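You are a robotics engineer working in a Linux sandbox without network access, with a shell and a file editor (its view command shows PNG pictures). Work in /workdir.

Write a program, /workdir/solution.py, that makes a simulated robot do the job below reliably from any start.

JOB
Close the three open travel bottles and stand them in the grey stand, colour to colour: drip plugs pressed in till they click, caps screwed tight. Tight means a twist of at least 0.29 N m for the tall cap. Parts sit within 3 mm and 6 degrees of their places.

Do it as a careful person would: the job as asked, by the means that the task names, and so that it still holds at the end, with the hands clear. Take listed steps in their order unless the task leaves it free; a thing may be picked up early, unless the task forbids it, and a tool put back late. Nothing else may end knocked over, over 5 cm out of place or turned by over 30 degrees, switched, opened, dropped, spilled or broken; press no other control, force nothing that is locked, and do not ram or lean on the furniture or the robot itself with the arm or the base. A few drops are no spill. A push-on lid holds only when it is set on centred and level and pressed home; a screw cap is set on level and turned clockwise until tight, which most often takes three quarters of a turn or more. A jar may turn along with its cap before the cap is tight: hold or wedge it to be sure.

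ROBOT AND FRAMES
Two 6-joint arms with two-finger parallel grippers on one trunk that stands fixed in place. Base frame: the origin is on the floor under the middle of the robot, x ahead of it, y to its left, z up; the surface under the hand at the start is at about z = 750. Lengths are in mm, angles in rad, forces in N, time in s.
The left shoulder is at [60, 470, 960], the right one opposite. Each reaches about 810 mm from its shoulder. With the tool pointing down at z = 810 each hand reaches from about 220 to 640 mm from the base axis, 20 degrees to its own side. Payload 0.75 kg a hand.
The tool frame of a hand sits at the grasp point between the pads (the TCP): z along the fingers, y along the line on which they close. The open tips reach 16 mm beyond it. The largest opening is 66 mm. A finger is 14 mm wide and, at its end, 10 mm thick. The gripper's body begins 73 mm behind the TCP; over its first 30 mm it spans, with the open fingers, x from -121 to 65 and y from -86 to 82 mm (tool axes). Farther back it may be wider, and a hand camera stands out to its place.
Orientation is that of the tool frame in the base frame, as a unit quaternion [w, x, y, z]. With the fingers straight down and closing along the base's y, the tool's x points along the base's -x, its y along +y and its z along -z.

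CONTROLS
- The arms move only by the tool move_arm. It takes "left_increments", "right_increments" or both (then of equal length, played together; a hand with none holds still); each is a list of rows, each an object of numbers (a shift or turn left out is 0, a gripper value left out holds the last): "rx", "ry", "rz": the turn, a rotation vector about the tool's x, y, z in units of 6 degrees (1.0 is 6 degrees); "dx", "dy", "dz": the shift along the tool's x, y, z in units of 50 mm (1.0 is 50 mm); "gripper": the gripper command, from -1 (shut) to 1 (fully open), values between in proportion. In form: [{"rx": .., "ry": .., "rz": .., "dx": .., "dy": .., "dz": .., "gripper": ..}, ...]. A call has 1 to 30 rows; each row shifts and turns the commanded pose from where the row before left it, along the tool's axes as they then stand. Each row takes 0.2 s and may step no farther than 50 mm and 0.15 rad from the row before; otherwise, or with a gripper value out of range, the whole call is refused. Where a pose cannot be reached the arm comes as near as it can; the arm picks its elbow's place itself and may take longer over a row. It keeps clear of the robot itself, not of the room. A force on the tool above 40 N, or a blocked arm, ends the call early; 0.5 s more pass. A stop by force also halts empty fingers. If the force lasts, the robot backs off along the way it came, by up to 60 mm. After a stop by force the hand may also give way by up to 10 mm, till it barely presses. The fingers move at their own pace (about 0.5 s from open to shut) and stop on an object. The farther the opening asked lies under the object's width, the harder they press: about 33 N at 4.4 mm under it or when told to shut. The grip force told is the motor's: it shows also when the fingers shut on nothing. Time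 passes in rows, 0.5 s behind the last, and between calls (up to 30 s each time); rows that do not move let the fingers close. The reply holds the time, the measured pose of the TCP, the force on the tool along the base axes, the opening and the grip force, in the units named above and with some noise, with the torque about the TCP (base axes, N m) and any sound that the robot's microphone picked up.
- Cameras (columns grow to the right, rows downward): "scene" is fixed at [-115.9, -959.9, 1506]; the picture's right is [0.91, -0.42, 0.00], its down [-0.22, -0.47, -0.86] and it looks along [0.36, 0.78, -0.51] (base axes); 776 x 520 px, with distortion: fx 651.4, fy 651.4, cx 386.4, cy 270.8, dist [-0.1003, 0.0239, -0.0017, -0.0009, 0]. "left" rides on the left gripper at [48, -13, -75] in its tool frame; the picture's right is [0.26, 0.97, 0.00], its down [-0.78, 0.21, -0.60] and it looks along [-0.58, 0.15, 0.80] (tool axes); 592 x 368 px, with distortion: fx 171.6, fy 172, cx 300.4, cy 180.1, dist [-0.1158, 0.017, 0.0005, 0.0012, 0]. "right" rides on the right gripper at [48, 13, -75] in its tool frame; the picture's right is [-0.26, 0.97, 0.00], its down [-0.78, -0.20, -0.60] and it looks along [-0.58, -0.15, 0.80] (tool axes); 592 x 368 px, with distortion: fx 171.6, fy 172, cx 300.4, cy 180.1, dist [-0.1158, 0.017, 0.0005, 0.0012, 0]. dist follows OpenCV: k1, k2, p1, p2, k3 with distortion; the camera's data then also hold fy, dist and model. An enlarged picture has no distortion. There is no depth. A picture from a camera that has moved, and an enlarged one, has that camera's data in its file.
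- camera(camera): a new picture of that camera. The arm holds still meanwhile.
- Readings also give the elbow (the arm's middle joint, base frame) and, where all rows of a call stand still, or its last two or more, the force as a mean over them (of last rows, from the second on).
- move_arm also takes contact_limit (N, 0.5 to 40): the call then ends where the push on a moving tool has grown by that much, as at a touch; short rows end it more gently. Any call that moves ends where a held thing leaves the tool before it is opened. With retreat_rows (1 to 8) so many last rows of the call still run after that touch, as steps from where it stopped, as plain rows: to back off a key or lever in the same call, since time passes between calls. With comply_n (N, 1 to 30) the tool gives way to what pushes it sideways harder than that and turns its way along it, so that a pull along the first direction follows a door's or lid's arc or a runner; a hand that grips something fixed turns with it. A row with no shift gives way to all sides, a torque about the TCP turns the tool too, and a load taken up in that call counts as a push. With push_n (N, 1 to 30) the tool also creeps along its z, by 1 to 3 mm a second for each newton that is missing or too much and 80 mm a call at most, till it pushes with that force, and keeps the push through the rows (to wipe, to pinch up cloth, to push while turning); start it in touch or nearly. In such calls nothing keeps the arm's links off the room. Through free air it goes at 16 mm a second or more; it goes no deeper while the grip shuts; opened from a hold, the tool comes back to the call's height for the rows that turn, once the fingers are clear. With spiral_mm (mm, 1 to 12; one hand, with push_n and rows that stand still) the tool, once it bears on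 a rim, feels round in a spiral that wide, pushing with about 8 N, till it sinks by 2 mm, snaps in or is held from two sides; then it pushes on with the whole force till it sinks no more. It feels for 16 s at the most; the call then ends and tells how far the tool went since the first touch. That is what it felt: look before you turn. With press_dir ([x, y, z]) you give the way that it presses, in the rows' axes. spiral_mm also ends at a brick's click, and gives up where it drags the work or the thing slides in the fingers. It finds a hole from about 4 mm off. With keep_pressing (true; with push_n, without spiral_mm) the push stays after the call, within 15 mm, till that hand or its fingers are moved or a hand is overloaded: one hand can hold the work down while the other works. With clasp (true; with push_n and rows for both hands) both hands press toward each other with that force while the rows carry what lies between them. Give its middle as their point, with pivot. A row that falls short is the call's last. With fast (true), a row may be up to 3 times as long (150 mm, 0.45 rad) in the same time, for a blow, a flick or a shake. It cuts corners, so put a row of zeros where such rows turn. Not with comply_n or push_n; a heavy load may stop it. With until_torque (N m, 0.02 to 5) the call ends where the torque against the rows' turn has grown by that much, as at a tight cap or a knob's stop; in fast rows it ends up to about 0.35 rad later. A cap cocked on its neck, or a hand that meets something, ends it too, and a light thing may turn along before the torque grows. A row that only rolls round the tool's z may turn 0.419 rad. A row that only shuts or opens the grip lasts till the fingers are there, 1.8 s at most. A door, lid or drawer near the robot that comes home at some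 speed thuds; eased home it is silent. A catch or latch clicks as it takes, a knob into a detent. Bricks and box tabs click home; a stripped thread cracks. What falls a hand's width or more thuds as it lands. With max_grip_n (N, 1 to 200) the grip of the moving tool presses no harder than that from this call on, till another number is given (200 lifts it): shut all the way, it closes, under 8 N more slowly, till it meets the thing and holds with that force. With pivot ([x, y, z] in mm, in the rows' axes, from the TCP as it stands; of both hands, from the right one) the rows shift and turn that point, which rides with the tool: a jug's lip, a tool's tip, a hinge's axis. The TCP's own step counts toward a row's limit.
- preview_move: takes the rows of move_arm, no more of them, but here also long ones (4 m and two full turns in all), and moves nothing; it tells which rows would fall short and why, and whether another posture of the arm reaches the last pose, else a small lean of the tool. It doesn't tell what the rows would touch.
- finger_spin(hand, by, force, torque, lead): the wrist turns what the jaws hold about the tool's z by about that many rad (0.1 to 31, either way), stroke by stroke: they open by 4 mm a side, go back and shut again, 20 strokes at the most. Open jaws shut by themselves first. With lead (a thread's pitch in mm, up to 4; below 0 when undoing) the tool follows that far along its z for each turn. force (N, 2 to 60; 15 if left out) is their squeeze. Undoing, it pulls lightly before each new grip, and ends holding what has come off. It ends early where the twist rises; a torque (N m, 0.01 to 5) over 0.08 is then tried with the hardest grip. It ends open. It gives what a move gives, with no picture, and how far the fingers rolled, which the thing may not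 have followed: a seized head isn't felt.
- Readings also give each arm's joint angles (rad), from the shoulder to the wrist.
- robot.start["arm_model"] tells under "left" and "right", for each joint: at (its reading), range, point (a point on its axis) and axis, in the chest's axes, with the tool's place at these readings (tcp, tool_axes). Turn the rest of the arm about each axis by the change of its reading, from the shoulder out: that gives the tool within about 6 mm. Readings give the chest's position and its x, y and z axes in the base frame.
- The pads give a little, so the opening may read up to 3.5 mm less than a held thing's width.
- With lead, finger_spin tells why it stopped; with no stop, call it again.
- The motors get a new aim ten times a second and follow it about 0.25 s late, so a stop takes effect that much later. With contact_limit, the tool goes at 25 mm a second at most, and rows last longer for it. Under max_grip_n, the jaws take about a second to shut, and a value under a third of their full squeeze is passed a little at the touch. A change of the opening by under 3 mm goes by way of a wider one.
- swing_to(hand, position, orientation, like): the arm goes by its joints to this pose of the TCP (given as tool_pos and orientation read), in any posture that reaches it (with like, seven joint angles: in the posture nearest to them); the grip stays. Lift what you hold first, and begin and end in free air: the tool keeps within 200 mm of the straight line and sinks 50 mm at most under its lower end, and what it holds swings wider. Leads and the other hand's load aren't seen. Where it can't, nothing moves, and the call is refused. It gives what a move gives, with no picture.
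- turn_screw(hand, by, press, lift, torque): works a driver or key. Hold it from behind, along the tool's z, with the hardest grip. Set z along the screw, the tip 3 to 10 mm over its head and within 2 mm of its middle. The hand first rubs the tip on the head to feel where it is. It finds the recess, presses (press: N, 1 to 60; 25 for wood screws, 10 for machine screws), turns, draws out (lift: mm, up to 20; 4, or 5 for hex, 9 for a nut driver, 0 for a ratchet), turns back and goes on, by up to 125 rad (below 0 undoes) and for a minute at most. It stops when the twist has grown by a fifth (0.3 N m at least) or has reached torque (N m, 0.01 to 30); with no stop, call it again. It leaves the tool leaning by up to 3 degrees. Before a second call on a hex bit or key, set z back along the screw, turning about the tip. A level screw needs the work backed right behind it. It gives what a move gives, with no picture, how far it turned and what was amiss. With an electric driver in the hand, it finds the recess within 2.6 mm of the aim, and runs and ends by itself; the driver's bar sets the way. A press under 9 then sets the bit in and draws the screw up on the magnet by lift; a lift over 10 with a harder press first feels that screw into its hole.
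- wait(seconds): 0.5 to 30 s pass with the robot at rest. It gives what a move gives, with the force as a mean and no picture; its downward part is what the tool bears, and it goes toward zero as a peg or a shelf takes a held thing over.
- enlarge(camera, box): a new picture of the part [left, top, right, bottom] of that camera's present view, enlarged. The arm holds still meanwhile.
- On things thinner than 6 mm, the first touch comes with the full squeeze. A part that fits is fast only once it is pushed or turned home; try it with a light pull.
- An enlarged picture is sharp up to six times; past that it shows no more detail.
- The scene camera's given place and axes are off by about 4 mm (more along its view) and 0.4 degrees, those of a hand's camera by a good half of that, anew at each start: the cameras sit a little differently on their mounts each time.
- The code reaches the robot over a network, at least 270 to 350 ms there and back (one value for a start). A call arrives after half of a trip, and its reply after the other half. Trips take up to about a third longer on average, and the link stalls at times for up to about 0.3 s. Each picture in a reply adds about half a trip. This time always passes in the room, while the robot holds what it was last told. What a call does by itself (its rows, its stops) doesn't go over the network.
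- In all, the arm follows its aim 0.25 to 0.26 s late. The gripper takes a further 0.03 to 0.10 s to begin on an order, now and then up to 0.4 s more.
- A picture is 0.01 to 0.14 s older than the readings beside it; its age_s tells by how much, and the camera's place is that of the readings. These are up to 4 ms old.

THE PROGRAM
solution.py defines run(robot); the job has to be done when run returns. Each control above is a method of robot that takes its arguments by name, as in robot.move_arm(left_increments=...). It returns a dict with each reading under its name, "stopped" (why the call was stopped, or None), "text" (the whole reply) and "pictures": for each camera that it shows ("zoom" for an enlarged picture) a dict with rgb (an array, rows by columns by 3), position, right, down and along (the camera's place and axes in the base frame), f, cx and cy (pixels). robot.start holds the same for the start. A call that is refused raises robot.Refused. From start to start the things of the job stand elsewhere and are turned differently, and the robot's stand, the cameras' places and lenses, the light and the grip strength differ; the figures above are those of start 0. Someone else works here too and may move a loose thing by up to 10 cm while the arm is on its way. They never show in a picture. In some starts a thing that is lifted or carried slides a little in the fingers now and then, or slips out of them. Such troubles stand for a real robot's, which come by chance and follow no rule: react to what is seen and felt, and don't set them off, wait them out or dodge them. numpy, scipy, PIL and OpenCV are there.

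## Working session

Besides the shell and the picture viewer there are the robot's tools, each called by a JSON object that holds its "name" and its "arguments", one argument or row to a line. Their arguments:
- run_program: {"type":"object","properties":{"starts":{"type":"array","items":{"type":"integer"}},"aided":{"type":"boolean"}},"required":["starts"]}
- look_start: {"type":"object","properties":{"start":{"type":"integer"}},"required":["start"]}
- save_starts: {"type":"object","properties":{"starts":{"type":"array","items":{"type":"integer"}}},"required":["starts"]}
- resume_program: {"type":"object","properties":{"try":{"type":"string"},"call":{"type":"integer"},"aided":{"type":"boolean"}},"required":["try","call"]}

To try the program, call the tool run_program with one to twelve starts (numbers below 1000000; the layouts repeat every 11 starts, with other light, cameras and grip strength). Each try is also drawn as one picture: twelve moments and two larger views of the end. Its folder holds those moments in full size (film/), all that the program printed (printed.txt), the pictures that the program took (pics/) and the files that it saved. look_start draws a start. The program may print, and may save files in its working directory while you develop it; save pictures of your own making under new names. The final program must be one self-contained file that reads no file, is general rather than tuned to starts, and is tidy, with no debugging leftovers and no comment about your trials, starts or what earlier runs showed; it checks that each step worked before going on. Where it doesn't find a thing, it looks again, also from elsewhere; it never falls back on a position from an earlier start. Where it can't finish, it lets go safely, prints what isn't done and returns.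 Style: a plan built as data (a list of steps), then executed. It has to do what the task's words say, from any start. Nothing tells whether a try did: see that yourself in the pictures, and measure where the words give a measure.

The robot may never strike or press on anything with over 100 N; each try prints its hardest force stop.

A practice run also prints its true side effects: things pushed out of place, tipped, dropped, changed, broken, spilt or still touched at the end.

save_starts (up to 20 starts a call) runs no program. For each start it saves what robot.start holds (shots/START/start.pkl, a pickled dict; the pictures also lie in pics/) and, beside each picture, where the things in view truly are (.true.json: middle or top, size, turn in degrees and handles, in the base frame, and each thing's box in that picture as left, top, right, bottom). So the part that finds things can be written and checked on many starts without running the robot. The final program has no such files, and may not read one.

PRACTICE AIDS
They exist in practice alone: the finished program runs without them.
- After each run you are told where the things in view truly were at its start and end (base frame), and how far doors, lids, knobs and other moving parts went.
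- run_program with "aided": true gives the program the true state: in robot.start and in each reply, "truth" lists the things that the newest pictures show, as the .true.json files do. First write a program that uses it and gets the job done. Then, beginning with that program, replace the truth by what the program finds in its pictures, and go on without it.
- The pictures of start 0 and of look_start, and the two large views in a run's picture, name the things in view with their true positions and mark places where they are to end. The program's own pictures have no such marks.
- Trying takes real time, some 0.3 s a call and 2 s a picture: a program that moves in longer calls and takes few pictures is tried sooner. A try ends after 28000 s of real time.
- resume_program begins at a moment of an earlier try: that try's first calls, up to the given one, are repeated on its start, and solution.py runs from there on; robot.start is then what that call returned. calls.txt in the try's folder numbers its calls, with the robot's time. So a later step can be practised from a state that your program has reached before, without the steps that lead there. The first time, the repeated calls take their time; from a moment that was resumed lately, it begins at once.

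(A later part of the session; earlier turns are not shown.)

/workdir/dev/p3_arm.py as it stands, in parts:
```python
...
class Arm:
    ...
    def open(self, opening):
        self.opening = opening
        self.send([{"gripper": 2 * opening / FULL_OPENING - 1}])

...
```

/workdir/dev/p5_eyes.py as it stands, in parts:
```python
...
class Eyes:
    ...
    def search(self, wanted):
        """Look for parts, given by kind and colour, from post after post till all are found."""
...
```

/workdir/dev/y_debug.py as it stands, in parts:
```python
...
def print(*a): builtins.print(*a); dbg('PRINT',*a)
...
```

View /workdir/pics/a.png

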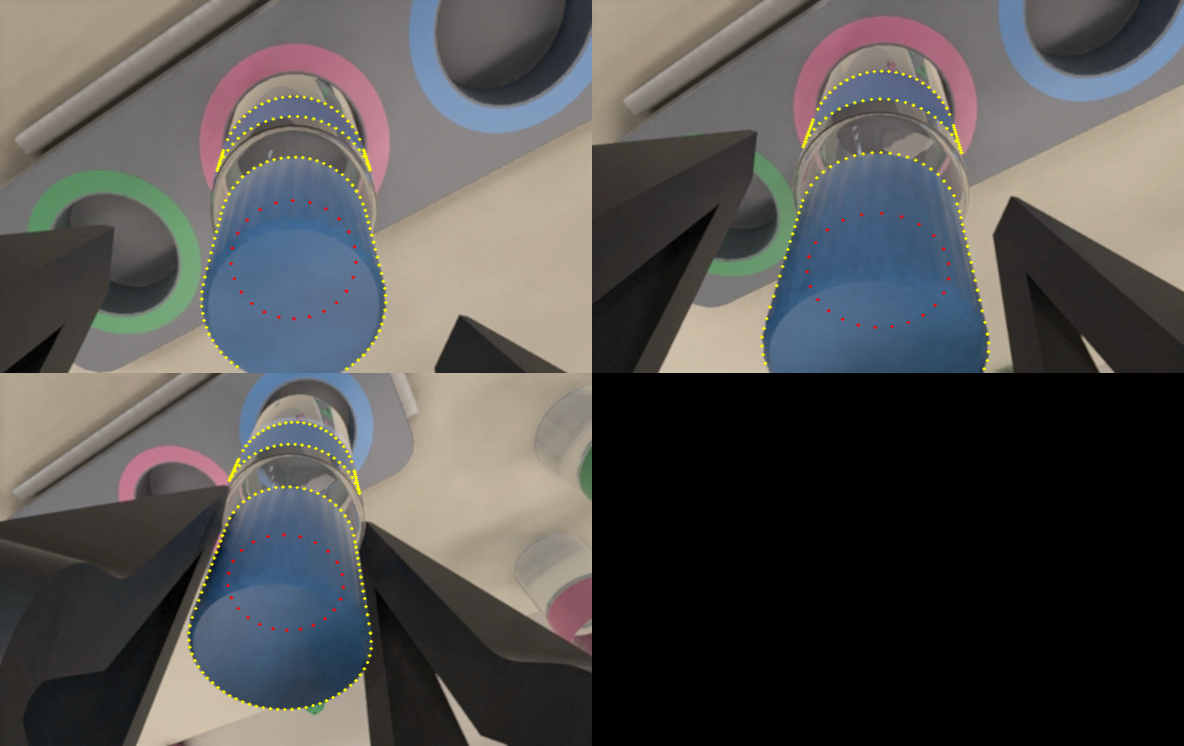

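```bash
cd /workdir/runs; python3 - <<'E'
import glob,re,numpy as np
Z=[]
for f in glob.glob('01[457]*/debug.txt'):
    mode=None
    for l in open(f):
        m=re.search(r' go  (\w+)',l)
        if m: mode=m.group(1); k=0; continue
        if 'line_up ->' in l: mode=None
        m=re.search(r'go . n\d+ z ([\d.]+) e \[(.*?)\]',l)
        if m and mode=='line_up':
            Z.append((float(m.group(2).split()[2]),k%5,f,l.strip()[:110])); k+=1
z=np.array([a[0] for a in Z]); print(len(z),np.percentile(z,[1,50,90,99]))
import collections
print(collections.Counter((a[2],) for a in Z if a[0]>3.5))
for a in Z:
    if 3<a[0]<6.5: print(a)
E
cd ../dev; python3 d1.py "range(11)" > o1.txt 2>&1; grep -c . o1.txt
```

```text
4280 [-8.2 -0.1  4.7 11.1]
Counter({('015_start42/debug.txt',): 314, ('015_start26/debug.txt',): 229, ('017_start50/debug.txt',): 12, ('014_start14/debug.txt',): 2, ('017_start44/debug.txt',): 2, ('017_start26/debug.txt',): 2, ('015_start29/debug.txt',): 2, ('014_start18/debug.txt',): 1, ('015_start40/debug.txt',): 1, ('015_start31/debug.txt',): 1, ('015_start32/debug.txt',): 1, ('017_start51/debug.txt',): 1, ('017_start45/debug.txt',): 1, ('017_start52/debug.txt',): 1, ('014_start20/debug.txt',): 1})
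(4.0, 0, '015_start26/debug.txt', '[194 354]       go r n3 z 911.5 e [-0.6  1.2  4. ] [ 0.1 -0.  -0. ] F [ 1.7  1.4 -2.1]')
(3.8, 2, '015_start26/debug.txt', '[229 410]       go r n2 z 887.7 e [0.6 0.2 3.8] [ 0.1 -0.6 -0. ] F [-3.4 -5.3  5. ]')
(4.6, 2, '015_start26/debug.txt', '[234 418]       go r n2 z 888.6 e [1.2 2.5 4.6] [ 0.6 -0.1  0.1] F [2.8 5.9 1.5]')
(3.4, 2, '015_start26/debug.txt', '[239 425]       go r n2 z 887.4 e [0.5 1.3 3.4] [-0.1 -0.8  0. ] F [-0.1  3.5  9.9]')
(4.2, 2, '015_start26/debug.txt', '[251 442]       go r n2 z 888.2 e [1.3 1.1 4.2] [ 0.4 -0.9  0.2] F [-2.5 -3.1 11.2]')
(3.7, 2, '015_start26/debug.txt', '[256 449]       go r n2 z 887.7 e [0.1 0.3 3.7] [-0.3 -0.9 -0.2] F [-2.5 -2.3 10.2]')
(3.8, 2, '015_start26/debug.txt', '[261 456]       go r n2 z 887.7 e [0.8 1.8 3.8] [-0.2 -0.7  0.1] F [-4.4 -4.  11.8]')
(4.0, 2, '015_start26/debug.txt', '[272 472]       go r n2 z 887.9 e [1.4 1.6 4. ] [ 0.5 -0.5  0. ] F [-2.5 -3.9 11.2]')
(3.4, 2, '015_start26/debug.txt', '[277 479]       go r n2 z 887.4 e [0.3 0.5 3.4] [-0.1 -0.7  0. ] F [-2.  -5.  10.5]')
(4.1, 2, '015_start26/debug.txt', '[282 486]       go r n2 z 888.0 e [1.1 1.1 4.1] [ 0.1 -0.8  0. ] F [-3.  -5.5 10.4]')
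(4.3, 2, '015_start26/debug.txt', '[293 501]       go r n2 z 888.2 e [0.4 1.2 4.3] [0.5 0.1 0.1] F [2.6 7.1 1.3]')
(3.8, 2, '015_start26/debug.txt', '[298 508]       go r n2 z 887.7 e [ 0.5 -0.   3.8] [-0.  -0.5 -0.1] F [-2.4 -3.4 11.1]')
(3.8, 2, '015_start26/debug.txt', '[303 516]       go r n2 z 887.8 e [1.5 0.1 3.8] [-0.3 -0.8  0.3] F [-3.6 -4.2 12.7]')
(4.0, 2, '015_start26/debug.txt', '[314 530]       go r n2 z 887.9 e [1.2 0.3 4. ] [-0.2 -0.8 -0. ] F [-2.4 -4.9  9.7]')
(3.6, 2, '015_start26/debug.txt', '[319 538]       go r n2 z 887.5 e [-0.2 -1.2  3.6] [-0.5 -0.8 -0.3] F [-3.2 -3.5 11.5]')
(4.2, 2, '015_start26/debug.txt', '[324 545]       go r n2 z 888.1 e [1.3 1.4 4.2] [ 0.1 -0.5  0.3] F [-3.1 -4.2 11.7]')
(3.6, 2, '015_start26/debug.txt', '[336 561]       go r n2 z 887.4 e [0.7 1.1 3.6] [-0.  -0.9  0.2] F [ 0.7  2.1 11.6]')
(3.6, 2, '015_start26/debug.txt', '[341 568]       go r n2 z 887.6 e [1.5 0.4 3.6] [-0.7 -1.   0.6] F [-2.9 -2.7 13.1]')
(4.0, 2, '015_start26/debug.txt', '[346 576]       go r n2 z 887.8 e [1.3 1.1 4. ] [ 0.2 -0.7  0.2] F [-2.9 -5.8 10.7]')
(3.7, 2, '015_start26/debug.txt', '[357 591]       go r n2 z 887.6 e [ 0.1 -0.1  3.7] [-0.2 -0.6 -0.3] F [-3.3 -4.3 10.1]')
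(4.0, 2, '015_start26/debug.txt', '[362 598]       go r n2 z 887.8 e [1.3 1.8 4. ] [-0.1 -1.1  0. ] F [-4.4 -6.1  9.7]')
(3.7, 2, '015_start26/debug.txt', '[367 605]       go r n2 z 887.5 e [0.7 0.3 3.7] [-0.  -0.7  0. ] F [-3.1 -5.5 12.7]')
(4.5, 2, '015_start26/debug.txt', '[378 620]       go r n2 z 888.4 e [1.4 1.2 4.5] [ 0.2 -0.8 -0.1] F [-2.7 -5.9 10.7]')
(4.0, 2, '015_start26/debug.txt', '[383 627]       go r n2 z 887.8 e [0.2 1.3 4. ] [ 0.7  0.3 -0. ] F [3.3 6.4 2. ]')
(3.8, 2, '015_start26/debug.txt', '[388 635]       go r n2 z 887.6 e [0.9 1.  3.8] [-0.  -0.7  0.1] F [-3.1 -6.1 11.5]')
(4.4, 2, '015_start26/debug.txt', '[399 650]       go r n2 z 888.1 e [1.4 1.4 4.4] [ 0.6 -0.7  0.2] F [-0.6 -0.4 10.2]')
(4.0, 2, '015_start26/debug.txt', '[404 657]       go r n2 z 887.8 e [1.9 1.4 4. ] [-0.  -0.9  0.2] F [ 0.4  1.5 11.6]')
(3.7, 2, '015_start26/debug.txt', '[409 664]       go r n2 z 887.4 e [-0.6 -0.   3.7] [-0.  -0.7 -0.3] F [-3.8 -4.5 11.5]')
(3.9, 2, '015_start26/debug.txt', '[450 740]       go r n2 z 895.1 e [0.5 0.1 3.9] [ 0.5 -0.7 -0.2] F [ 0.3 -0.8  5. ]')
(4.5, 2, '015_start26/debug.txt', '[455 747]       go r n2 z 895.8 e [2.9 2.  4.5] [ 0.7 -0.6 -0.2] F [-2.1 -1.9  5.9]')
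(4.3, 2, '015_start26/debug.txt', '[460 754]       go r n2 z 895.6 e [1.8 2.  4.3] [ 0.9 -0.4  0.1] F [-2.6 -1.8  9.1]')
(4.5, 2, '015_start26/debug.txt', '[471 769]       go r n2 z 895.9 e [2.7 1.8 4.5] [ 0.8 -0.5 -0.2] F [-2.2 -2.3  7.9]')
(4.7, 2, '015_start26/debug.txt', '[476 776]       go r n2 z 896.0 e [1.8 1.4 4.7] [ 0.7 -0.6 -0.1] F [0.6 0.4 9.7]')
(4.6, 2, '015_start26/debug.txt', '[481 784]       go r n2 z 896.1 e [3.2 2.3 4.6] [ 0.8 -0.8 -0.1] F [-2.4 -1.8  9.3]')
(5.0, 2, '015_start26/debug.txt', '[492 799]       go r n2 z 896.3 e [1.9 1.  5. ] [ 0.7 -0.7 -0.2] F [-2.5 -2.2  9.5]')
(4.6, 2, '015_start26/debug.txt', '[497 807]       go r n2 z 895.9 e [1.3 2.5 4.6] [ 0.3 -0.8  0.4] F [-2.4 -2.1 10. ]')
(4.6, 2, '015_start26/debug.txt', '[502 814]       go r n2 z 895.8 e [1.  0.9 4.6] [ 0.4 -0.8 -0. ] F [-2.3 -2.7  8.8]')
(4.9, 2, '015_start26/debug.txt', '[513 829]       go r n2 z 896.2 e [2.1 1.9 4.9] [ 0.9 -0.8 -0. ] F [-2.8 -1.9  9.8]')
(4.4, 2, '015_start26/debug.txt', '[518 836]       go r n2 z 895.7 e [2.3 2.3 4.4] [ 0.8 -0.9 -0.2] F [-3.4 -2.2  9.3]')
(4.5, 2, '015_start26/debug.txt', '[523 844]       go r n2 z 895.9 e [1.6 1.5 4.5] [ 0.7 -0.7 -0. ] F [-1.4 -2.3 11.3]')
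(4.8, 2, '015_start26/debug.txt', '[535 860]       go r n2 z 895.9 e [0.2 1.5 4.8] [ 0.8 -0.6  0.3] F [-2.8 -2.6  9.3]')
(4.1, 2, '015_start26/debug.txt', '[540 868]       go r n2 z 895.3 e [0.8 2.4 4.1] [ 0.5 -1.1  0.1] F [-2.  -1.3  9.5]')
(4.6, 2, '015_start26/debug.txt', '[545 875]       go r n2 z 895.8 e [2.6 1.3 4.6] [ 0.7 -0.5  0. ] F [-2.9 -3.  11. ]')
(5.3, 2, '015_start26/debug.txt', '[556 890]       go r n2 z 896.4 e [2.3 2.2 5.3] [ 0.4 -1.   0.1] F [-3.1 -2.5  9.6]')
(4.3, 2, '015_start26/debug.txt', '[561 898]       go r n2 z 895.5 e [1.6 1.1 4.3] [ 0.7 -0.9 -0.1] F [-1.4 -2.2  9.9]')
(4.5, 2, '015_start26/debug.txt', '[566 905]       go r n2 z 895.6 e [ 2.  -0.   4.5] [ 0.8 -0.3 -0.3] F [-2.1 -2.9 10.7]')
(5.1, 2, '015_start26/debug.txt', '[577 920]       go r n2 z 896.2 e [1.8 1.7 5.1] [ 0.6 -1.1  0.2] F [-2.3 -1.7  9.2]')
(4.7, 2, '015_start26/debug.txt', '[582 927]       go r n2 z 895.8 e [1.7 1.5 4.7] [ 0.7 -0.7 -0.2] F [-1.5 -1.2 10.7]')
(4.5, 2, '015_start26/debug.txt', '[587 935]       go r n2 z 895.6 e [2.2 1.1 4.5] [ 0.5 -0.9 -0.1] F [-2.2 -2.9 10.5]')
(5.0, 2, '015_start26/debug.txt', '[598 950]       go r n2 z 896.1 e [1.5 1.9 5. ] [ 0.8 -0.7  0.1] F [-2.2 -2.4  9.4]')
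(4.6, 2, '015_start26/debug.txt', '[603 958]       go r n2 z 895.7 e [1.8 1.4 4.6] [ 0.8 -1.1  0. ] F [-3.7 -2.2 12. ]')
(4.7, 2, '015_start26/debug.txt', '[608 965]       go r n2 z 895.7 e [2.7 1.6 4.7] [ 1.  -0.8 -0.2] F [-2.4 -2.1 11.3]')
(5.2, 2, '015_start26/debug.txt', '[620 981]       go r n2 z 896.2 e [1.5 1.6 5.2] [ 0.5 -0.7  0.1] F [-1.7 -2.4  8.7]')
(4.5, 2, '015_start26/debug.txt', '[625 988]       go r n2 z 895.5 e [1.4 0.9 4.5] [ 0.4 -0.6  0.2] F [-3.3 -1.7 10.6]')
(4.5, 2, '015_start26/debug.txt', '[630 996]       go r n2 z 895.6 e [1.3 1.1 4.5] [ 0.6 -0.6  0. ] F [-0.8 -1.8  9.9]')
(3.3, 2, '015_start26/debug.txt', '[737 1229]       go r n2 z 900.7 e [0.9 0.3 3.3] [-0.  -0.3  0. ] F [0.1 0.  4.8]')
(3.3, 2, '015_start26/debug.txt', '[742 1236]       go r n2 z 900.7 e [ 0.1 -0.   3.3] [-0.  -0.2  0.2] F [-1.6 -2.7 11.6]')
(3.2, 2, '015_start26/debug.txt', '[747 1244]       go r n2 z 900.6 e [0.7 0.4 3.2] [ 0.  -0.3  0.4] F [-1.5  0.2  9.9]')
(3.4, 2, '015_start26/debug.txt', '[758 1258]       go r n2 z 900.7 e [1.1 1.4 3.4] [ 0.3 -0.3  0.2] F [-1.1 -1.  10.3]')
(3.3, 2, '015_start26/debug.txt', '[763 1265]       go r n2 z 900.6 e [0.5 1.  3.3] [ 0.2 -0.3  0.4] F [-0.8 -1.  12.9]')
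(3.2, 2, '015_start26/debug.txt', '[768 1272]       go r n2 z 900.5 e [-0.2  0.   3.2] [ 0.1 -0.   0.1] F [-4.1 -3.1 13.3]')
(3.7, 2, '015_start26/debug.txt', '[779 1287]       go r n2 z 900.7 e [1.1 1.6 3.7] [ 0.4 -0.3  0.2] F [-0.3  1.5  8.6]')
(3.5, 2, '015_start26/debug.txt', '[784 1294]       go r n2 z 900.6 e [1.4 0.5 3.5] [ 0.3 -0.2 -0.4] F [-1.  -1.8 10.6]')
(3.6, 2, '015_start26/debug.txt', '[789 1301]       go r n2 z 900.7 e [0.8 1.7 3.6] [ 0.4 -0.2  0.1] F [ 0.5  0.7 11.7]')
(3.8, 2, '015_start26/debug.txt', '[800 1316]       go r n2 z 900.7 e [1.2 1.4 3.8] [ 0.2 -0.4  0.2] F [ 0.2 -0.5  9.9]')
(3.8, 2, '015_start26/debug.txt', '[805 1323]       go r n2 z 900.8 e [0.1 0.7 3.8] [ 0.3 -0.2  0.1] F [-1.5 -1.4 11.7]')
(3.5, 2, '015_start26/debug.txt', '[810 1330]       go r n2 z 900.5 e [1.4 1.7 3.5] [ 0.2 -0.3  0.2] F [-0.1 -0.6 11.2]')
(3.8, 2, '015_start26/debug.txt', '[822 1346]       go r n2 z 900.8 e [1.2 1.  3.8] [ 0.4 -0.4 -0.2] F [ 0.9  0.8 10.7]')
(3.3, 2, '015_start26/debug.txt', '[827 1353]       go r n2 z 900.3 e [1.6 1.4 3.3] [ 0.3 -0.4 -0.1] F [ 0.1  1.4 11.8]')
(3.7, 2, '015_start26/debug.txt', '[832 1360]       go r n2 z 900.7 e [-0.4  1.   3.7] [ 0.6 -0.2  0.2] F [-1.2  0.3 13.7]')
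(3.9, 2, '015_start26/debug.txt', '[843 1374]       go r n2 z 900.8 e [0.5 2.3 3.9] [ 0.7 -0.2  0.1] F [ 0.6  0.9 10. ]')
(3.8, 2, '015_start26/debug.txt', '[848 1381]       go r n2 z 900.6 e [0.5 0.4 3.8] [ 0.5 -0.4 -0.1] F [-0.8 -0.5 12. ]')
(3.5, 2, '015_start26/debug.txt', '[853 1388]       go r n2 z 900.4 e [-0.8 -0.5  3.5] [ 0.   0.1 -0. ] F [-1.9 -2.8 11.5]')
(3.6, 2, '015_start26/debug.txt', '[864 1403]       go r n2 z 900.5 e [1.1 1.1 3.6] [ 0.3 -0.4  0.1] F [ 0.  -0.1 10.1]')
(3.6, 2, '015_start26/debug.txt', '[869 1410]       go r n2 z 900.5 e [ 1.  -0.7  3.6] [ 0.  -0.5 -0.2] F [-0.7 -1.1 11.7]')
(3.4, 2, '015_start26/debug.txt', '[874 1417]       go r n2 z 900.2 e [-0.5 -0.1  3.4] [ 0.1 -0.   0.1] F [-1.1 -0.5 12.4]')
(3.7, 2, '015_start26/debug.txt', '[885 1432]       go r n2 z 900.5 e [0.8 0.3 3.7] [ 0.3 -0.3  0.1] F [-1.3 -0.8 11.3]')
(3.6, 2, '015_start26/debug.txt', '[890 1439]       go r n2 z 900.4 e [-0.1 -0.   3.6] [ 0.2 -0.1  0. ] F [-0.2 -0.3  9.8]')
(3.6, 2, '015_start26/debug.txt', '[895 1446]       go r n2 z 900.4 e [1.6 1.6 3.6] [ 0.4 -0.4 -0.1] F [-3.8 -3.1  5.8]')
(3.5, 2, '015_start26/debug.txt', '[907 1462]       go r n2 z 900.3 e [0.6 0.6 3.5] [ 0.2 -0.3  0.2] F [-0.7 -1.9 10.8]')
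(3.5, 2, '015_start26/debug.txt', '[912 1469]       go r n2 z 900.3 e [-0.1  0.8  3.5] [ 0.3 -0.2  0.2] F [-0.6 -0.4 13.6]')
(3.7, 2, '015_start26/debug.txt', '[917 1476]       go r n2 z 900.5 e [0.4 0.3 3.7] [ 0.2 -0.1  0. ] F [-0.4 -0.1 11.1]')
(3.5, 3, '015_start26/debug.txt', '[1838 2896]       go l n2 z 856.5 e [ 1.7 -2.   3.5] [-0.7 -0.6  0.1] F [-2.6  3.9  0.5]')
(3.6, 0, '014_start18/debug.txt', '[566 892]       go r n2 z 871.3 e [0.4 2.3 3.6] [0.4 0.  0.3] F [ 1.6  1.8 -1.9]')
(5.1, 0, '014_start14/debug.txt', '[1026 1754]       go r n3 z 911.4 e [0.8 2.6 5.1] [ 0.3 -0.2 -0.1] F [-0.5 -2.  -2. ]')
(3.3, 1, '014_start17/debug.txt', '[234 377]       go l n4 z 854.9 e [ 3.9 -1.4  3.3] [-0.7 -0.5 -0. ] F [-1.2  0.   1.1]')
(6.1, 1, '017_start50/debug.txt', '[343 558]       go l n3 z 864.8 e [ 0.6 -2.2  6.1] [-0.4 -0.7  0.1] F [ 1.6 -3.7 20.2]')
(3.1, 1, '015_start25/debug.txt', '[357 652]       go l n3 z 877.5 e [-1.1 -2.9  3.1] [-0.6 -0.   0.1] F [1.6 0.9 0.8]')
(3.2, 1, '015_start40/debug.txt', '[689 1131]       go r n3 z 902.7 e [2.4 1.  3.2] [ 0.5 -0.4 -0.3] F [6.7 8.  0.1]')
(4.9, 4, '015_start40/debug.txt', '[702 1150]       go r n2 z 893.5 e [0.8 1.6 4.9] [ 0.4 -0.1  0.1] F [4.8 8.3 0.6]')
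(3.2, 1, '015_start31/debug.txt', '[240 377]       go l n3 z 898.4 e [ 1.  -0.4  3.2] [-0.1 -0.3 -0.3] F [ 0.4 -0.2  2.1]')
(3.8, 0, '015_start31/debug.txt', '[361 565]       go l n2 z 874.6 e [ 1.2 -3.   3.8] [-0.6 -0.4 -0.2] F [ 5.3 -5.3 -1.3]')
(5.5, 1, '015_start32/debug.txt', '[209 358]       go r n3 z 863.9 e [1.3 1.7 5.5] [ 1.  -0.3 -0.3] F [-1.8 -6.1  0.6]')
(3.5, 4, '015_start32/debug.txt', '[212 362]       go r n2 z 851.0 e [0.2 0.6 3.5] [ 0.2 -0.2  0.2] F [-2.3 -4.7  1.6]')
(3.2, 1, '014_start13/debug.txt', '[412 657]       go r n3 z 897.3 e [0.8 1.  3.2] [ 0.2 -0.3 -0.2] F [0.3 0.9 1.9]')
(6.2, 1, '017_start51/debug.txt', '[737 1181]       go r n3 z 904.0 e [-0.1  2.2  6.2] [ 0.6 -0.2  0.4] F [ 5.4  4.8 -0.1]')
(5.5, 1, '017_start44/debug.txt', '[137 247]       go l n3 z 865.4 e [ 1.2 -2.9  5.5] [-0.4 -0.4 -0.3] F [ 3.4 -6.4  0.3]')
(4.4, 2, '017_start44/debug.txt', '[138 248]       go l n2 z 860.4 e [ 0.6 -2.4  4.4] [-0.5 -0.  -0.1] F [ 1.3 -4.6 -0.5]')
(3.2, 4, '017_start44/debug.txt', '[177 302]       go l n2 z 852.3 e [ 0.6 -1.5  3.2] [-0.6 -0.3  0.1] F [-4.   7.   0.1]')
(5.3, 1, '017_start26/debug.txt', '[1245 1733]       go l n3 z 904.4 e [ 0.4 -0.9  5.3] [-0.3 -0.2  0.1] F [ 5.3 -7.5  0. ]')
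(3.7, 0, '017_start26/debug.txt', '[1434 2033]       go l n2 z 875.0 e [ 0.9 -0.5  3.7] [-0.3 -0.4 -0.1] F [ 5.7 -7.  -2. ]')
(4.7, 0, '017_start45/debug.txt', '[615 1012]       go l n2 z 877.0 e [ 2.  -2.8  4.7] [-0.7 -0.5 -0.2] F [ 6.2 -9.6 -0.6]')
(3.8, 2, '015_start29/debug.txt', '[170 293]       go r n2 z 896.9 e [1.  0.3 3.8] [ 0.1 -0.2 -0.1] F [0.6 0.2 1.7]')
(3.4, 1, '015_start29/debug.txt', '[229 385]       go r n3 z 896.5 e [ 0.3 -0.2  3.4] [ 0.  -0.2 -0.2] F [1.1 1.7 2. ]')
(4.0, 1, '015_start29/debug.txt', '[728 1187]       go r n3 z 904.2 e [0.9 1.1 4. ] [ 0.4 -0.2 -0.3] F [6.4 7.  0.8]')
(5.5, 4, '015_start42/debug.txt', '[737 1204]       go r n2 z 895.2 e [-0.5  0.5  5.5] [ 0.4 -0.   0.1] F [-3.5 -2.5  9. ]')
(5.8, 4, '015_start42/debug.txt', '[742 1211]       go r n2 z 895.4 e [0.  2.4 5.8] [ 0.9  0.4 -0.3] F [ 1.4 -0.1  9.1]')
(5.9, 4, '015_start42/debug.txt', '[747 1219]       go r n2 z 895.5 e [-0.3  0.9  5.9] [ 0.4 -0.1 -0.3] F [6.2 5.4 2.9]')
(5.7, 4, '015_start42/debug.txt', '[761 1239]       go r n2 z 895.2 e [0.1 1.2 5.7] [ 0.9  0.  -0.2] F [4.3 2.2 9.1]')
(6.2, 4, '015_start42/debug.txt', '[766 1246]       go r n2 z 895.7 e [1.1 2.  6.2] [ 0.9 -0.4  0.2] F [-0.8 -1.3  7.2]')
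(6.1, 4, '015_start42/debug.txt', '[771 1254]       go r n2 z 895.5 e [0.9 1.1 6.1] [ 0.5 -0.4  0.1] F [-4.6 -2.9  6.7]')
(5.8, 4, '015_start42/debug.txt', '[784 1273]       go r n2 z 895.2 e [-0.1  0.9  5.8] [ 0.5 -0.   0.3] F [-5.3 -5.2  8. ]')
(5.7, 4, '015_start42/debug.txt', '[789 1280]       go r n2 z 895.0 e [0.4 2.  5.7] [ 0.8 -0.   0.2] F [ 4.8  2.6 11.8]')
(6.1, 4, '015_start42/debug.txt', '[794 1287]       go r n2 z 895.4 e [1.3 1.1 6.1] [ 0.5 -0.4  0.2] F [-6.2 -5.5  6.9]')
(5.7, 4, '015_start42/debug.txt', '[807 1305]       go r n2 z 895.2 e [0.6 2.  5.7] [ 0.8  0.2 -0.2] F [ 4.7  2.7 11.8]')
(5.8, 4, '015_start42/debug.txt', '[812 1313]       go r n2 z 895.3 e [1.8 1.4 5.8] [ 0.2 -0.6 -0.3] F [-3.3 -4.   7.1]')
(6.0, 4, '015_start42/debug.txt', '[817 1320]       go r n2 z 895.5 e [0.6 1.1 6. ] [ 0.6 -0.5 -0. ] F [-1.4 -0.4  7.4]')
(5.7, 4, '015_start42/debug.txt', '[831 1340]       go r n2 z 895.2 e [-1.   0.2  5.7] [ 0.8 -0.2  0.1] F [ 4.7  3.1 11.7]')
(5.5, 4, '015_start42/debug.txt', '[836 1347]       go r n2 z 895.2 e [0.3 1.6 5.5] [ 0.8 -0.2  0.3] F [ 4.6  2.6 12.1]')
< truncated 18 characters >t42/debug.txt', '[841 1354]       go r n2 z 895.2 e [0.5 0.3 5.6] [ 0.6 -0.7  0.2] F [-1.6 -0.9  5.9]')
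(5.4, 4, '015_start42/debug.txt', '[854 1373]       go r n2 z 895.1 e [-0.4  1.3  5.4] [ 0.9  0.2 -0.1] F [ 4.7  2.3 12.6]')
(5.8, 4, '015_start42/debug.txt', '[859 1380]       go r n2 z 895.5 e [-1.   1.5  5.8] [ 0.8  0.1 -0.2] F [6.6 5.2 4.1]')
(3.5, 0, '015_start42/debug.txt', '[860 1382]       go r n3 z 915.1 e [0.4 0.3 3.5] [-0.3 -0.3  0. ] F [-3.4 -2.7 -1.5]')
(5.7, 4, '015_start42/debug.txt', '[864 1387]       go r n2 z 895.3 e [0.4 1.5 5.7] [ 0.7 -0.  -0.1] F [ 4.4  2.7 11.3]')
(5.6, 4, '015_start42/debug.txt', '[877 1405]       go r n2 z 895.0 e [-1.1  1.   5.6] [ 0.6  0.3 -0. ] F [ 3.8  1.5 12.3]')
(6.1, 4, '015_start42/debug.txt', '[882 1413]       go r n2 z 895.7 e [0.4 1.7 6.1] [ 0.8 -0.2 -0.1] F [-4.6 -3.5  8.8]')
(6.4, 4, '015_start42/debug.txt', '[887 1420]       go r n2 z 896.0 e [0.8 1.1 6.4] [ 0.5 -0.4  0. ] F [7.  4.3 3. ]')
(6.1, 4, '015_start42/debug.txt', '[901 1439]       go r n2 z 895.4 e [-0.2  1.3  6.1] [ 0.7 -0.2  0.3] F [1.4 1.4 8.8]')
(6.0, 4, '015_start42/debug.txt', '[906 1447]       go r n2 z 895.3 e [0.5 1.  6. ] [ 0.6 -0.4  0. ] F [7.5 5.6 3.1]')
(6.1, 4, '015_start42/debug.txt', '[911 1454]       go r n2 z 895.5 e [0.3 1.2 6.1] [ 0.6 -0.1  0.4] F [6.3 4.1 4.6]')
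(5.9, 4, '015_start42/debug.txt', '[924 1473]       go r n2 z 895.2 e [-0.2  1.3  5.9] [ 0.9  0.2 -0.1] F [3.  1.3 9.2]')
(6.1, 4, '015_start42/debug.txt', '[929 1480]       go r n2 z 895.4 e [-1.2  1.1  6.1] [0.7 0.4 0.1] F [-1.2 -1.6 10. ]')
(6.2, 4, '015_start42/debug.txt', '[934 1487]       go r n2 z 895.3 e [1.2 2.3 6.2] [ 1.3 -0.1 -0.2] F [ 5.3  2.5 12.1]')
(4.1, 2, '015_start42/debug.txt', '[970 1548]       go r n2 z 893.1 e [0.9 0.5 4.1] [ 0.3 -0.2 -0.1] F [ 0.1 -0.8  3.8]')
(3.8, 2, '015_start42/debug.txt', '[975 1556]       go r n2 z 893.0 e [0.2 0.6 3.8] [0.2 0.1 0.2] F [-4.9 -3.5  6.1]')
(4.3, 2, '015_start42/debug.txt', '[980 1563]       go r n2 z 893.3 e [1.1 1.6 4.3] [ 0.7  0.  -0.1] F [-4.8 -4.3  9.6]')
(4.0, 2, '015_start42/debug.txt', '[991 1577]       go r n2 z 893.2 e [0.7 1.7 4. ] [ 1.   0.1 -0.4] F [ 0.5 -0.4  8.5]')
(3.9, 2, '015_start42/debug.txt', '[996 1584]       go r n2 z 893.0 e [0.7 1.  3.9] [ 0.7  0.1 -0.3] F [-1.1 -1.5  9.3]')
(3.9, 2, '015_start42/debug.txt', '[1001 1591]       go r n2 z 893.1 e [0.3 0.8 3.9] [ 0.3 -0.1  0.2] F [-4.4 -3.   8.5]')
(3.9, 2, '015_start42/debug.txt', '[1012 1606]       go r n2 z 893.0 e [-0.3  1.1  3.9] [ 0.4  0.5 -0. ] F [ 0.4 -0.3 10.2]')
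(3.9, 2, '015_start42/debug.txt', '[1017 1613]       go r n2 z 893.0 e [-0.9  0.3  3.9] [ 0.4  0.5 -0.1] F [ 1.5 -0.5 10.8]')
(4.1, 2, '015_start42/debug.txt', '[1022 1620]       go r n2 z 893.4 e [1.9 1.  4.1] [ 0.3 -0.8  0.2] F [-1.6 -1.9  7.5]')
(3.4, 2, '015_start42/debug.txt', '[1034 1635]       go r n2 z 892.5 e [0.3 1.1 3.4] [ 0.6  0.1 -0.4] F [ 2.2  1.3 11.5]')
(4.3, 2, '015_start42/debug.txt', '[1039 1642]       go r n2 z 893.5 e [0.9 1.1 4.3] [ 0.5 -0.3  0.1] F [-3.6 -3.8  8.2]')
(4.2, 2, '015_start42/debug.txt', '[1044 1649]       go r n2 z 893.3 e [1.5 1.4 4.2] [ 0.6 -0.6 -0.1] F [-2.6 -2.3  8.4]')
(4.2, 2, '015_start42/debug.txt', '[1055 1663]       go r n2 z 893.5 e [-0.  -0.2  4.2] [ 0.3 -0.5  0.3] F [3.5 3.  2.7]')
(3.9, 2, '015_start42/debug.txt', '[1060 1670]       go r n2 z 893.0 e [4.5 0.4 3.9] [ 0.7 -0.3 -0.5] F [ 2.6  0.5 11.7]')
(3.9, 2, '015_start42/debug.txt', '[1065 1677]       go r n2 z 893.0 e [0.5 2.9 3.9] [ 0.4 -0.1  0.1] F [-0.1  0.7  9.9]')
(3.7, 2, '015_start42/debug.txt', '[1076 1692]       go r n2 z 892.7 e [0.4 1.3 3.7] [ 0.5 -0.1  0. ] F [-5.3 -3.6  8.7]')
(4.3, 2, '015_start42/debug.txt', '[1081 1699]       go r n2 z 893.3 e [1.4 1.5 4.3] [ 0.7 -0.4 -0.1] F [-3.7 -2.4 11.1]')
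(3.8, 2, '015_start42/debug.txt', '[1086 1706]       go r n2 z 892.7 e [2.1 2.3 3.8] [ 0.7 -0.  -0.4] F [-2.5 -2.9 12. ]')
(4.2, 2, '015_start42/debug.txt', '[1097 1721]       go r n2 z 893.2 e [0.3 2.6 4.2] [ 1.1  0.3 -0.1] F [ 0.9  2.  12.5]')
(4.3, 2, '015_start42/debug.txt', '[1102 1728]       go r n2 z 893.1 e [2.1 1.4 4.3] [ 0.5 -0.2 -0.3] F [-3.3 -2.7  8.9]')
(3.9, 2, '015_start42/debug.txt', '[1107 1735]       go r n2 z 892.7 e [-0.2  0.4  3.9] [0.4 0.5 0.2] F [-3.5 -3.3 11.9]')
(4.8, 2, '015_start42/debug.txt', '[1119 1750]       go r n2 z 893.7 e [1.  1.2 4.8] [ 0.8 -0.7  0. ] F [-0.8 -0.3  8.8]')
(3.9, 2, '015_start42/debug.txt', '[1124 1758]       go r n2 z 892.8 e [3.6 0.  3.9] [ 0.6 -0.1 -0.6] F [ 1.1 -1.3 12.2]')
(3.9, 2, '015_start42/debug.txt', '[1129 1764]       go r n2 z 892.7 e [1.6 0.1 3.9] [ 0.1 -0.1 -0.2] F [-1.6 -1.8  6.4]')
(4.4, 2, '015_start42/debug.txt', '[1140 1780]       go r n2 z 893.2 e [0.9 0.8 4.4] [ 0.2 -0.2 -0.2] F [-4.6 -2.8  6.9]')
(4.0, 2, '015_start42/debug.txt', '[1145 1786]       go r n2 z 892.9 e [0.9 2.1 4. ] [ 0.9  0.1 -0.3] F [ 3.8  1.2 13. ]')
(3.9, 2, '015_start42/debug.txt', '[1150 1793]       go r n2 z 892.7 e [0.4 1.  3.9] [ 0.3  0.2 -0.2] F [-0.4 -1.8 11.6]')
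(3.5, 2, '015_start42/debug.txt', '[1189 1857]       go r n2 z 889.6 e [-0.1  0.5  3.5] [ 0.4 -0.   0.1] F [-6.  -3.5  4.6]')
(3.8, 2, '015_start42/debug.txt', '[1194 1864]       go r n2 z 889.9 e [0.5 0.8 3.8] [ 0.5 -0.2  0.1] F [-4.4 -4.   7.8]')
(3.4, 2, '015_start42/debug.txt', '[1199 1871]       go r n2 z 889.5 e [0.5 0.8 3.4] [ 0.5  0.4 -0.3] F [-2.1 -3.1 10.9]')
(3.9, 2, '015_start42/debug.txt', '[1210 1885]       go r n2 z 890.2 e [1.8 0.4 3.9] [ 0.6 -0.8  0. ] F [5.6 2.7 0.9]')
(3.7, 2, '015_start42/debug.txt', '[1215 1892]       go r n2 z 889.7 e [0.4 0.3 3.7] [ 0.6 -0.1 -0. ] F [-3.7 -4.4 10.5]')
(3.7, 2, '015_start42/debug.txt', '[1220 1899]       go r n2 z 889.7 e [0.9 0.5 3.7] [ 0.3 -0.3  0.1] F [-5.6 -4.1  9.8]')
(3.8, 2, '015_start42/debug.txt', '[1231 1914]       go r n2 z 889.9 e [1.5 1.2 3.8] [ 0.8 -0.4 -0.1] F [-1.8 -1.9  7.6]')
(3.4, 2, '015_start42/debug.txt', '[1236 1921]       go r n2 z 889.6 e [1.  0.4 3.4] [ 0.6 -0.1  0.2] F [-5.  -3.8  9.4]')
(3.8, 2, '015_start42/debug.txt', '[1241 1928]       go r n2 z 889.8 e [1.2 1.1 3.8] [ 0.7 -0.3 -0.3] F [-0.6 -1.1  8.6]')
(3.8, 2, '015_start42/debug.txt', '[1252 1942]       go r n2 z 889.9 e [1.8 1.5 3.8] [ 0.5  0.1 -0.1] F [-6.1 -4.8 10.5]')
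(3.6, 2, '015_start42/debug.txt', '[1257 1949]       go r n2 z 889.6 e [ 0.8 -0.1  3.6] [ 0.3  0.3 -0.1] F [-3.6 -4.   9.7]')
(3.9, 2, '015_start42/debug.txt', '[1262 1956]       go r n2 z 890.1 e [1.2 1.2 3.9] [ 0.9 -0.5 -0.1] F [-4.4 -4.3 11.9]')
(3.8, 2, '015_start42/debug.txt', '[1274 1971]       go r n2 z 889.7 e [1.5 1.5 3.8] [ 0.6 -0.3  0.2] F [-3.8 -3.9  8.9]')
(3.3, 2, '015_start42/debug.txt', '[1279 1979]       go r n2 z 889.3 e [ 1.1 -0.8  3.3] [ 0.6  0.3 -0. ] F [-2.1 -3.7 11.8]')
(3.8, 2, '015_start42/debug.txt', '[1284 1986]       go r n2 z 889.9 e [1.2 1.2 3.8] [ 0.3  0.  -0.2] F [-5.8 -5.1 11.9]')
(4.3, 2, '015_start42/debug.txt', '[1295 2000]       go r n2 z 890.3 e [-0.5  2.   4.3] [ 0.7 -0.1  0.1] F [-3.4 -1.5 10.8]')
(4.0, 2, '015_start42/debug.txt', '[1300 2007]       go r n2 z 890.0 e [ 2.4 -0.3  4. ] [ 0.7 -0.2 -0.2] F [-0.7 -2.5 10.4]')
(3.6, 2, '015_start42/debug.txt', '[1305 2014]       go r n2 z 889.7 e [0.9 1.8 3.6] [ 0.7  0.1 -0.4] F [ 0.8 -0.1 12.4]')
(4.1, 2, '015_start42/debug.txt', '[1316 2029]       go r n2 z 890.2 e [0.7 2.2 4.1] [ 0.8  0.1 -0.1] F [-3.5 -2.  11.4]')
(4.1, 2, '015_start42/debug.txt', '[1321 2036]       go r n2 z 890.1 e [4.6 0.4 4.1] [ 0.6 -0.2 -0.7] F [ 0.5 -1.4 10.5]')
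(3.6, 2, '015_start42/debug.txt', '[1326 2042]       go r n2 z 889.7 e [0.6 0.7 3.6] [ 0.7  0.3 -0.4] F [-2.8 -2.3 11.9]')
(3.6, 2, '015_start42/debug.txt', '[1337 2057]       go r n2 z 889.6 e [-1.5  1.8  3.6] [0.6 0.3 0.5] F [-4.7 -1.4 10.4]')
(4.0, 2, '015_start42/debug.txt', '[1342 2064]       go r n2 z 889.9 e [0.3 0.4 4. ] [0.6 0.2 0.1] F [-3.5 -3.4 10.2]')
(3.5, 2, '015_start42/debug.txt', '[1347 2070]       go r n2 z 889.4 e [-0.7  0.1  3.5] [0.4 0.3 0.1] F [-4.2 -4.3 11.2]')
(3.7, 2, '015_start42/debug.txt', '[1359 2086]       go r n2 z 889.6 e [-1.3  3.1  3.7] [0.6 0.  0.2] F [-3.8 -0.9 10.8]')
(4.2, 2, '015_start42/debug.txt', '[1364 2094]       go r n2 z 890.1 e [4.4 0.6 4.2] [ 0.8  0.1 -0.3] F [-3.2 -3.7 11.9]')
(3.5, 2, '015_start42/debug.txt', '[1369 2101]       go r n2 z 889.4 e [1.4 1.  3.5] [ 0.4  0.1 -0.3] F [-3.8 -1.9 10.6]')
(3.1, 2, '015_start42/debug.txt', '[1470 2294]       go r n2 z 896.1 e [1.1 0.5 3.1] [ 0.3 -0.4 -0.1] F [0.4 0.9 5.5]')
(6.2, 3, '015_start42/debug.txt', '[1471 2295]       go r n2 z 895.7 e [0.4 0.9 6.2] [ 0.8 -0.3 -0.3] F [-0.6 -0.7  8.5]')
(3.1, 2, '015_start42/debug.txt', '[1475 2301]       go r n2 z 896.1 e [1.1 0.6 3.1] [ 0.3  0.  -0.5] F [0.3 0.5 6.3]')
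(3.1, 2, '015_start42/debug.txt', '[1480 2307]       go r n2 z 896.1 e [-0.   0.8  3.1] [ 0.3 -0.1  0.1] F [-1.3 -2.9 11.6]')
(6.4, 3, '015_start42/debug.txt', '[1481 2309]       go r n2 z 895.9 e [0.5 1.9 6.4] [ 0.7 -0.3  0.2] F [-1.6 -3.6 15.6]')
(3.1, 2, '015_start42/debug.txt', '[1491 2322]       go r n2 z 896.1 e [ 1.2 -0.1  3.1] [ 0.2 -0.5 -0.2] F [1.4 0.9 8.5]')
(6.3, 3, '015_start42/debug.txt', '[1497 2330]       go r n2 z 895.9 e [0.4 1.5 6.3] [ 0.7 -0.2  0. ] F [-0.6 -1.8 13.8]')
(6.2, 3, '015_start42/debug.txt', '[1502 2337]       go r n2 z 895.7 e [0.1 0.8 6.2] [ 0.4 -0.1 -0. ] F [-3.5 -3.4 14.1]')
(3.7, 2, '015_start42/debug.txt', '[1513 2352]       go r n2 z 896.6 e [2.2 2.4 3.7] [ 0.7 -0.5 -0.1] F [-2.6 -2.5  6. ]')
(3.2, 2, '015_start42/debug.txt', '[1518 2359]       go r n2 z 896.0 e [0.6 0.8 3.2] [ 0.4 -0.2 -0.1] F [-0.5 -0.3 11.9]')
(3.7, 2, '015_start42/debug.txt', '[1523 2366]       go r n2 z 896.5 e [2.1 1.2 3.7] [ 0.3 -0.3  0. ] F [-5.2 -3.3  6. ]')
(3.1, 2, '015_start42/debug.txt', '[1534 2381]       go r n2 z 896.0 e [0.9 0.2 3.1] [ 0.1 -0.  -0.4] F [-3.1 -2.7  9.9]')
(3.1, 2, '015_start42/debug.txt', '[1539 2387]       go r n2 z 895.9 e [-0.4  0.2  3.1] [ 0.2 -0.1  0.2] F [-1.4 -2.3 13.2]')
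(3.2, 2, '015_start42/debug.txt', '[1544 2394]       go r n2 z 896.1 e [1.  0.4 3.2] [ 0.1 -0.4  0. ] F [-0.1 -1.9 10.3]')
(3.8, 2, '015_start42/debug.txt', '[1555 2409]       go r n2 z 896.7 e [1.3 2.1 3.8] [ 0.4 -0.   0.1] F [-3.4 -4.2  4.4]')
(3.3, 2, '015_start42/debug.txt', '[1560 2416]       go r n2 z 896.2 e [1.5 0.2 3.3] [ 0.3 -0.3 -0.3] F [0.6 1.5 9.2]')
(3.1, 2, '015_start42/debug.txt', '[1576 2437]       go r n2 z 896.0 e [0.5 0.4 3.1] [ 0.2 -0.  -0.1] F [-1.5 -1.4  9.9]')
(3.4, 2, '015_start42/debug.txt', '[1598 2467]       go r n2 z 896.1 e [1.8 1.2 3.4] [ 0.5 -0.3 -0.4] F [ 0.7 -1.  10.5]')
(3.2, 2, '015_start42/debug.txt', '[1603 2474]       go r n2 z 896.0 e [1.1 1.8 3.2] [ 0.5  0.2 -0.3] F [ 0.9  0.9 11. ]')
(6.3, 3, '015_start42/debug.txt', '[1609 2482]       go r n2 z 895.5 e [-0.5  0.9  6.3] [ 0.6 -0.1 -0. ] F [-3.  -2.4 13.2]')
(3.3, 2, '015_start42/debug.txt', '[1619 2495]       go r n2 z 896.2 e [0.9 0.  3.3] [ 0.3 -0.1 -0.2] F [-2.5 -5.  13.5]')
(6.3, 3, '015_start42/debug.txt', '[1625 2504]       go r n2 z 895.8 e [1.  1.5 6.3] [ 0.6 -0.5  0.1] F [-0.4  0.1 13.5]')
(3.1, 2, '015_start42/debug.txt', '[1640 2524]       go r n2 z 895.9 e [0.9 0.5 3.1] [ 0.4 -0.2 -0.1] F [-1.4 -2.5 11.9]')
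(6.3, 3, '015_start42/debug.txt', '[1651 2539]       go r n2 z 895.7 e [1.7 2.2 6.3] [ 0.8 -0.4 -0.1] F [ 1.6 -0.2 11.4]')
(4.0, 2, '015_start42/debug.txt', '[1704 2647]       go r n2 z 893.1 e [0.5 0.9 4. ] [ 0.3  0.1 -0.2] F [-4.2 -3.4  3.9]')
(4.2, 2, '015_start42/debug.txt', '[1709 2654]       go r n2 z 893.2 e [0.8 1.9 4.2] [ 0.7  0.1 -0.2] F [2.6 0.6 8.6]')
(3.8, 2, '015_start42/debug.txt', '[1714 2661]       go r n2 z 892.9 e [0.1 1.2 3.8] [ 0.7  0.3 -0.2] F [ 0.1  0.  13.5]')
(3.5, 2, '015_start42/debug.txt', '[1725 2676]       go r n2 z 892.6 e [0.5 0.6 3.5] [ 0.7  0.  -0. ] F [ 1.5 -0.4  8.7]')
(4.0, 2, '015_start42/debug.txt', '[1730 2683]       go r n2 z 893.1 e [ 0.8 -0.3  4. ] [-0.1 -0.5 -0.3] F [6.1 3.5 2.2]')
(4.0, 2, '015_start42/debug.txt', '[1735 2690]       go r n2 z 893.1 e [0.4 1.1 4. ] [ 0.4 -0.1 -0.1] F [-4.4 -3.7  9.6]')
(4.2, 3, '015_start42/debug.txt', '[1748 2707]       go r n2 z 889.8 e [-2.2  5.   4.2] [0.7 0.1 0.2] F [-6.4 -1.9 10. ]')
(4.1, 2, '015_start42/debug.txt', '[1752 2713]       go r n2 z 893.1 e [ 3.7 -0.1  4.1] [ 0.7 -0.  -0.8] F [-0.3 -1.4 13. ]')
(3.9, 2, '015_start42/debug.txt', '[1757 2720]       go r n2 z 892.9 e [0.3 1.2 3.9] [ 0.6  0.1 -0.3] F [-1.1 -1.6 12.7]')
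(4.5, 3, '015_start42/debug.txt', '[1769 2736]       go r n2 z 889.9 e [-2.6  5.1  4.5] [ 0.8  0.2 -0.3] F [ 1.4  3.7 11.4]')
(4.2, 2, '015_start42/debug.txt', '[1773 2742]       go r n2 z 893.0 e [2.7 0.5 4.2] [ 0.5 -0.1 -0.3] F [-3.6 -4.6  9.3]')
(4.2, 2, '015_start42/debug.txt', '[1778 2749]       go r n2 z 893.1 e [1.1 1.1 4.2] [ 0.5 -0.1  0. ] F [-4.5 -3.2  8.5]')
(3.6, 2, '015_start42/debug.txt', '[1789 2764]       go r n2 z 892.7 e [-0.5  1.4  3.6] [ 0.7 -0.2  0.5] F [-4.6 -1.9  5.8]')
(5.6, 3, '015_start42/debug.txt', '[1790 2766]       go r n2 z 891.2 e [-0.4  4.2  5.6] [ 0.7 -0.4  0.2] F [-4.4 -2.2  9.3]')
(4.4, 2, '015_start42/debug.txt', '[1794 2772]       go r n2 z 893.3 e [2.6 1.  4.4] [ 0.5 -0.3  0.2] F [-4.8 -4.2  8.6]')
(3.7, 2, '015_start42/debug.txt', '[1799 2779]       go r n2 z 892.6 e [1.6 1.1 3.7] [ 0.7 -0.3 -0. ] F [ 2.9  0.8 12.5]')
(3.8, 3, '015_start42/debug.txt', '[1811 2795]       go r n2 z 889.3 e [-2.8  3.6  3.8] [ 0.7 -0.1  0.2] F [-1.8  2.9  9.3]')
(4.2, 2, '015_start42/debug.txt', '[1815 2801]       go r n2 z 893.0 e [2.2 0.2 4.2] [ 0.5 -0.2 -0.1] F [-4.4 -4.1  9.5]')
(4.5, 2, '015_start42/debug.txt', '[1820 2808]       go r n2 z 893.5 e [1.5 1.4 4.5] [ 0.8 -0.3  0.4] F [-4.7 -3.6  9.2]')
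(3.9, 2, '015_start42/debug.txt', '[1832 2824]       go r n2 z 892.9 e [ 3.3 -1.5  3.9] [ 0.2 -0.  -0.7] F [ 1.  -2.8 10. ]')
(4.2, 2, '015_start42/debug.txt', '[1837 2831]       go r n2 z 893.2 e [0.7 0.8 4.2] [ 0.4 -0.4 -0.2] F [-5.  -3.7  8.7]')
(3.9, 2, '015_start42/debug.txt', '[1842 2838]       go r n2 z 892.7 e [1.3 0.5 3.9] [ 0.3 -0.1 -0.3] F [ 1.2 -0.5 10.7]')
(4.2, 2, '015_start42/debug.txt', '[1855 2856]       go r n2 z 893.0 e [1.4 1.1 4.2] [ 0.2 -0.5  0.2] F [-5.  -3.8  6.3]')
(4.2, 2, '015_start42/debug.txt', '[1860 2863]       go r n2 z 893.1 e [1.4 2.  4.2] [ 1.  -0.4  0.2] F [-5.5 -3.1 10.1]')
(4.0, 2, '015_start42/debug.txt', '[1865 2871]       go r n2 z 892.9 e [1.1 1.4 4. ] [ 0.7 -0.2  0. ] F [-4.  -4.8  9.5]')
(3.8, 2, '015_start42/debug.txt', '[1876 2885]       go r n2 z 892.7 e [1.2 1.6 3.8] [ 0.6 -0.3  0.1] F [-5.6 -3.7  7.3]')
(4.0, 2, '015_start42/debug.txt', '[1881 2892]       go r n2 z 892.9 e [0.5 1.  4. ] [ 0.5 -0.2  0. ] F [-0.2 -2.   8.7]')
(3.7, 2, '015_start42/debug.txt', '[1886 2899]       go r n2 z 892.6 e [-0.1  1.   3.7] [ 0.8 -0.1  0.1] F [1.8 0.9 8.1]')
(3.7, 0, '017_start52/debug.txt', '[333 546]       go r n3 z 872.7 e [1.  1.2 3.7] [ 0.3 -0.1  0.1] F [ 3.   5.5 -1.3]')
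(4.4, 0, '014_start20/debug.txt', '[438 726]       go r n3 z 915.0 e [0.3 0.8 4.4] [ 0.3  0.2 -0.4] F [ 4.4  7.1 -0.9]')
33
```

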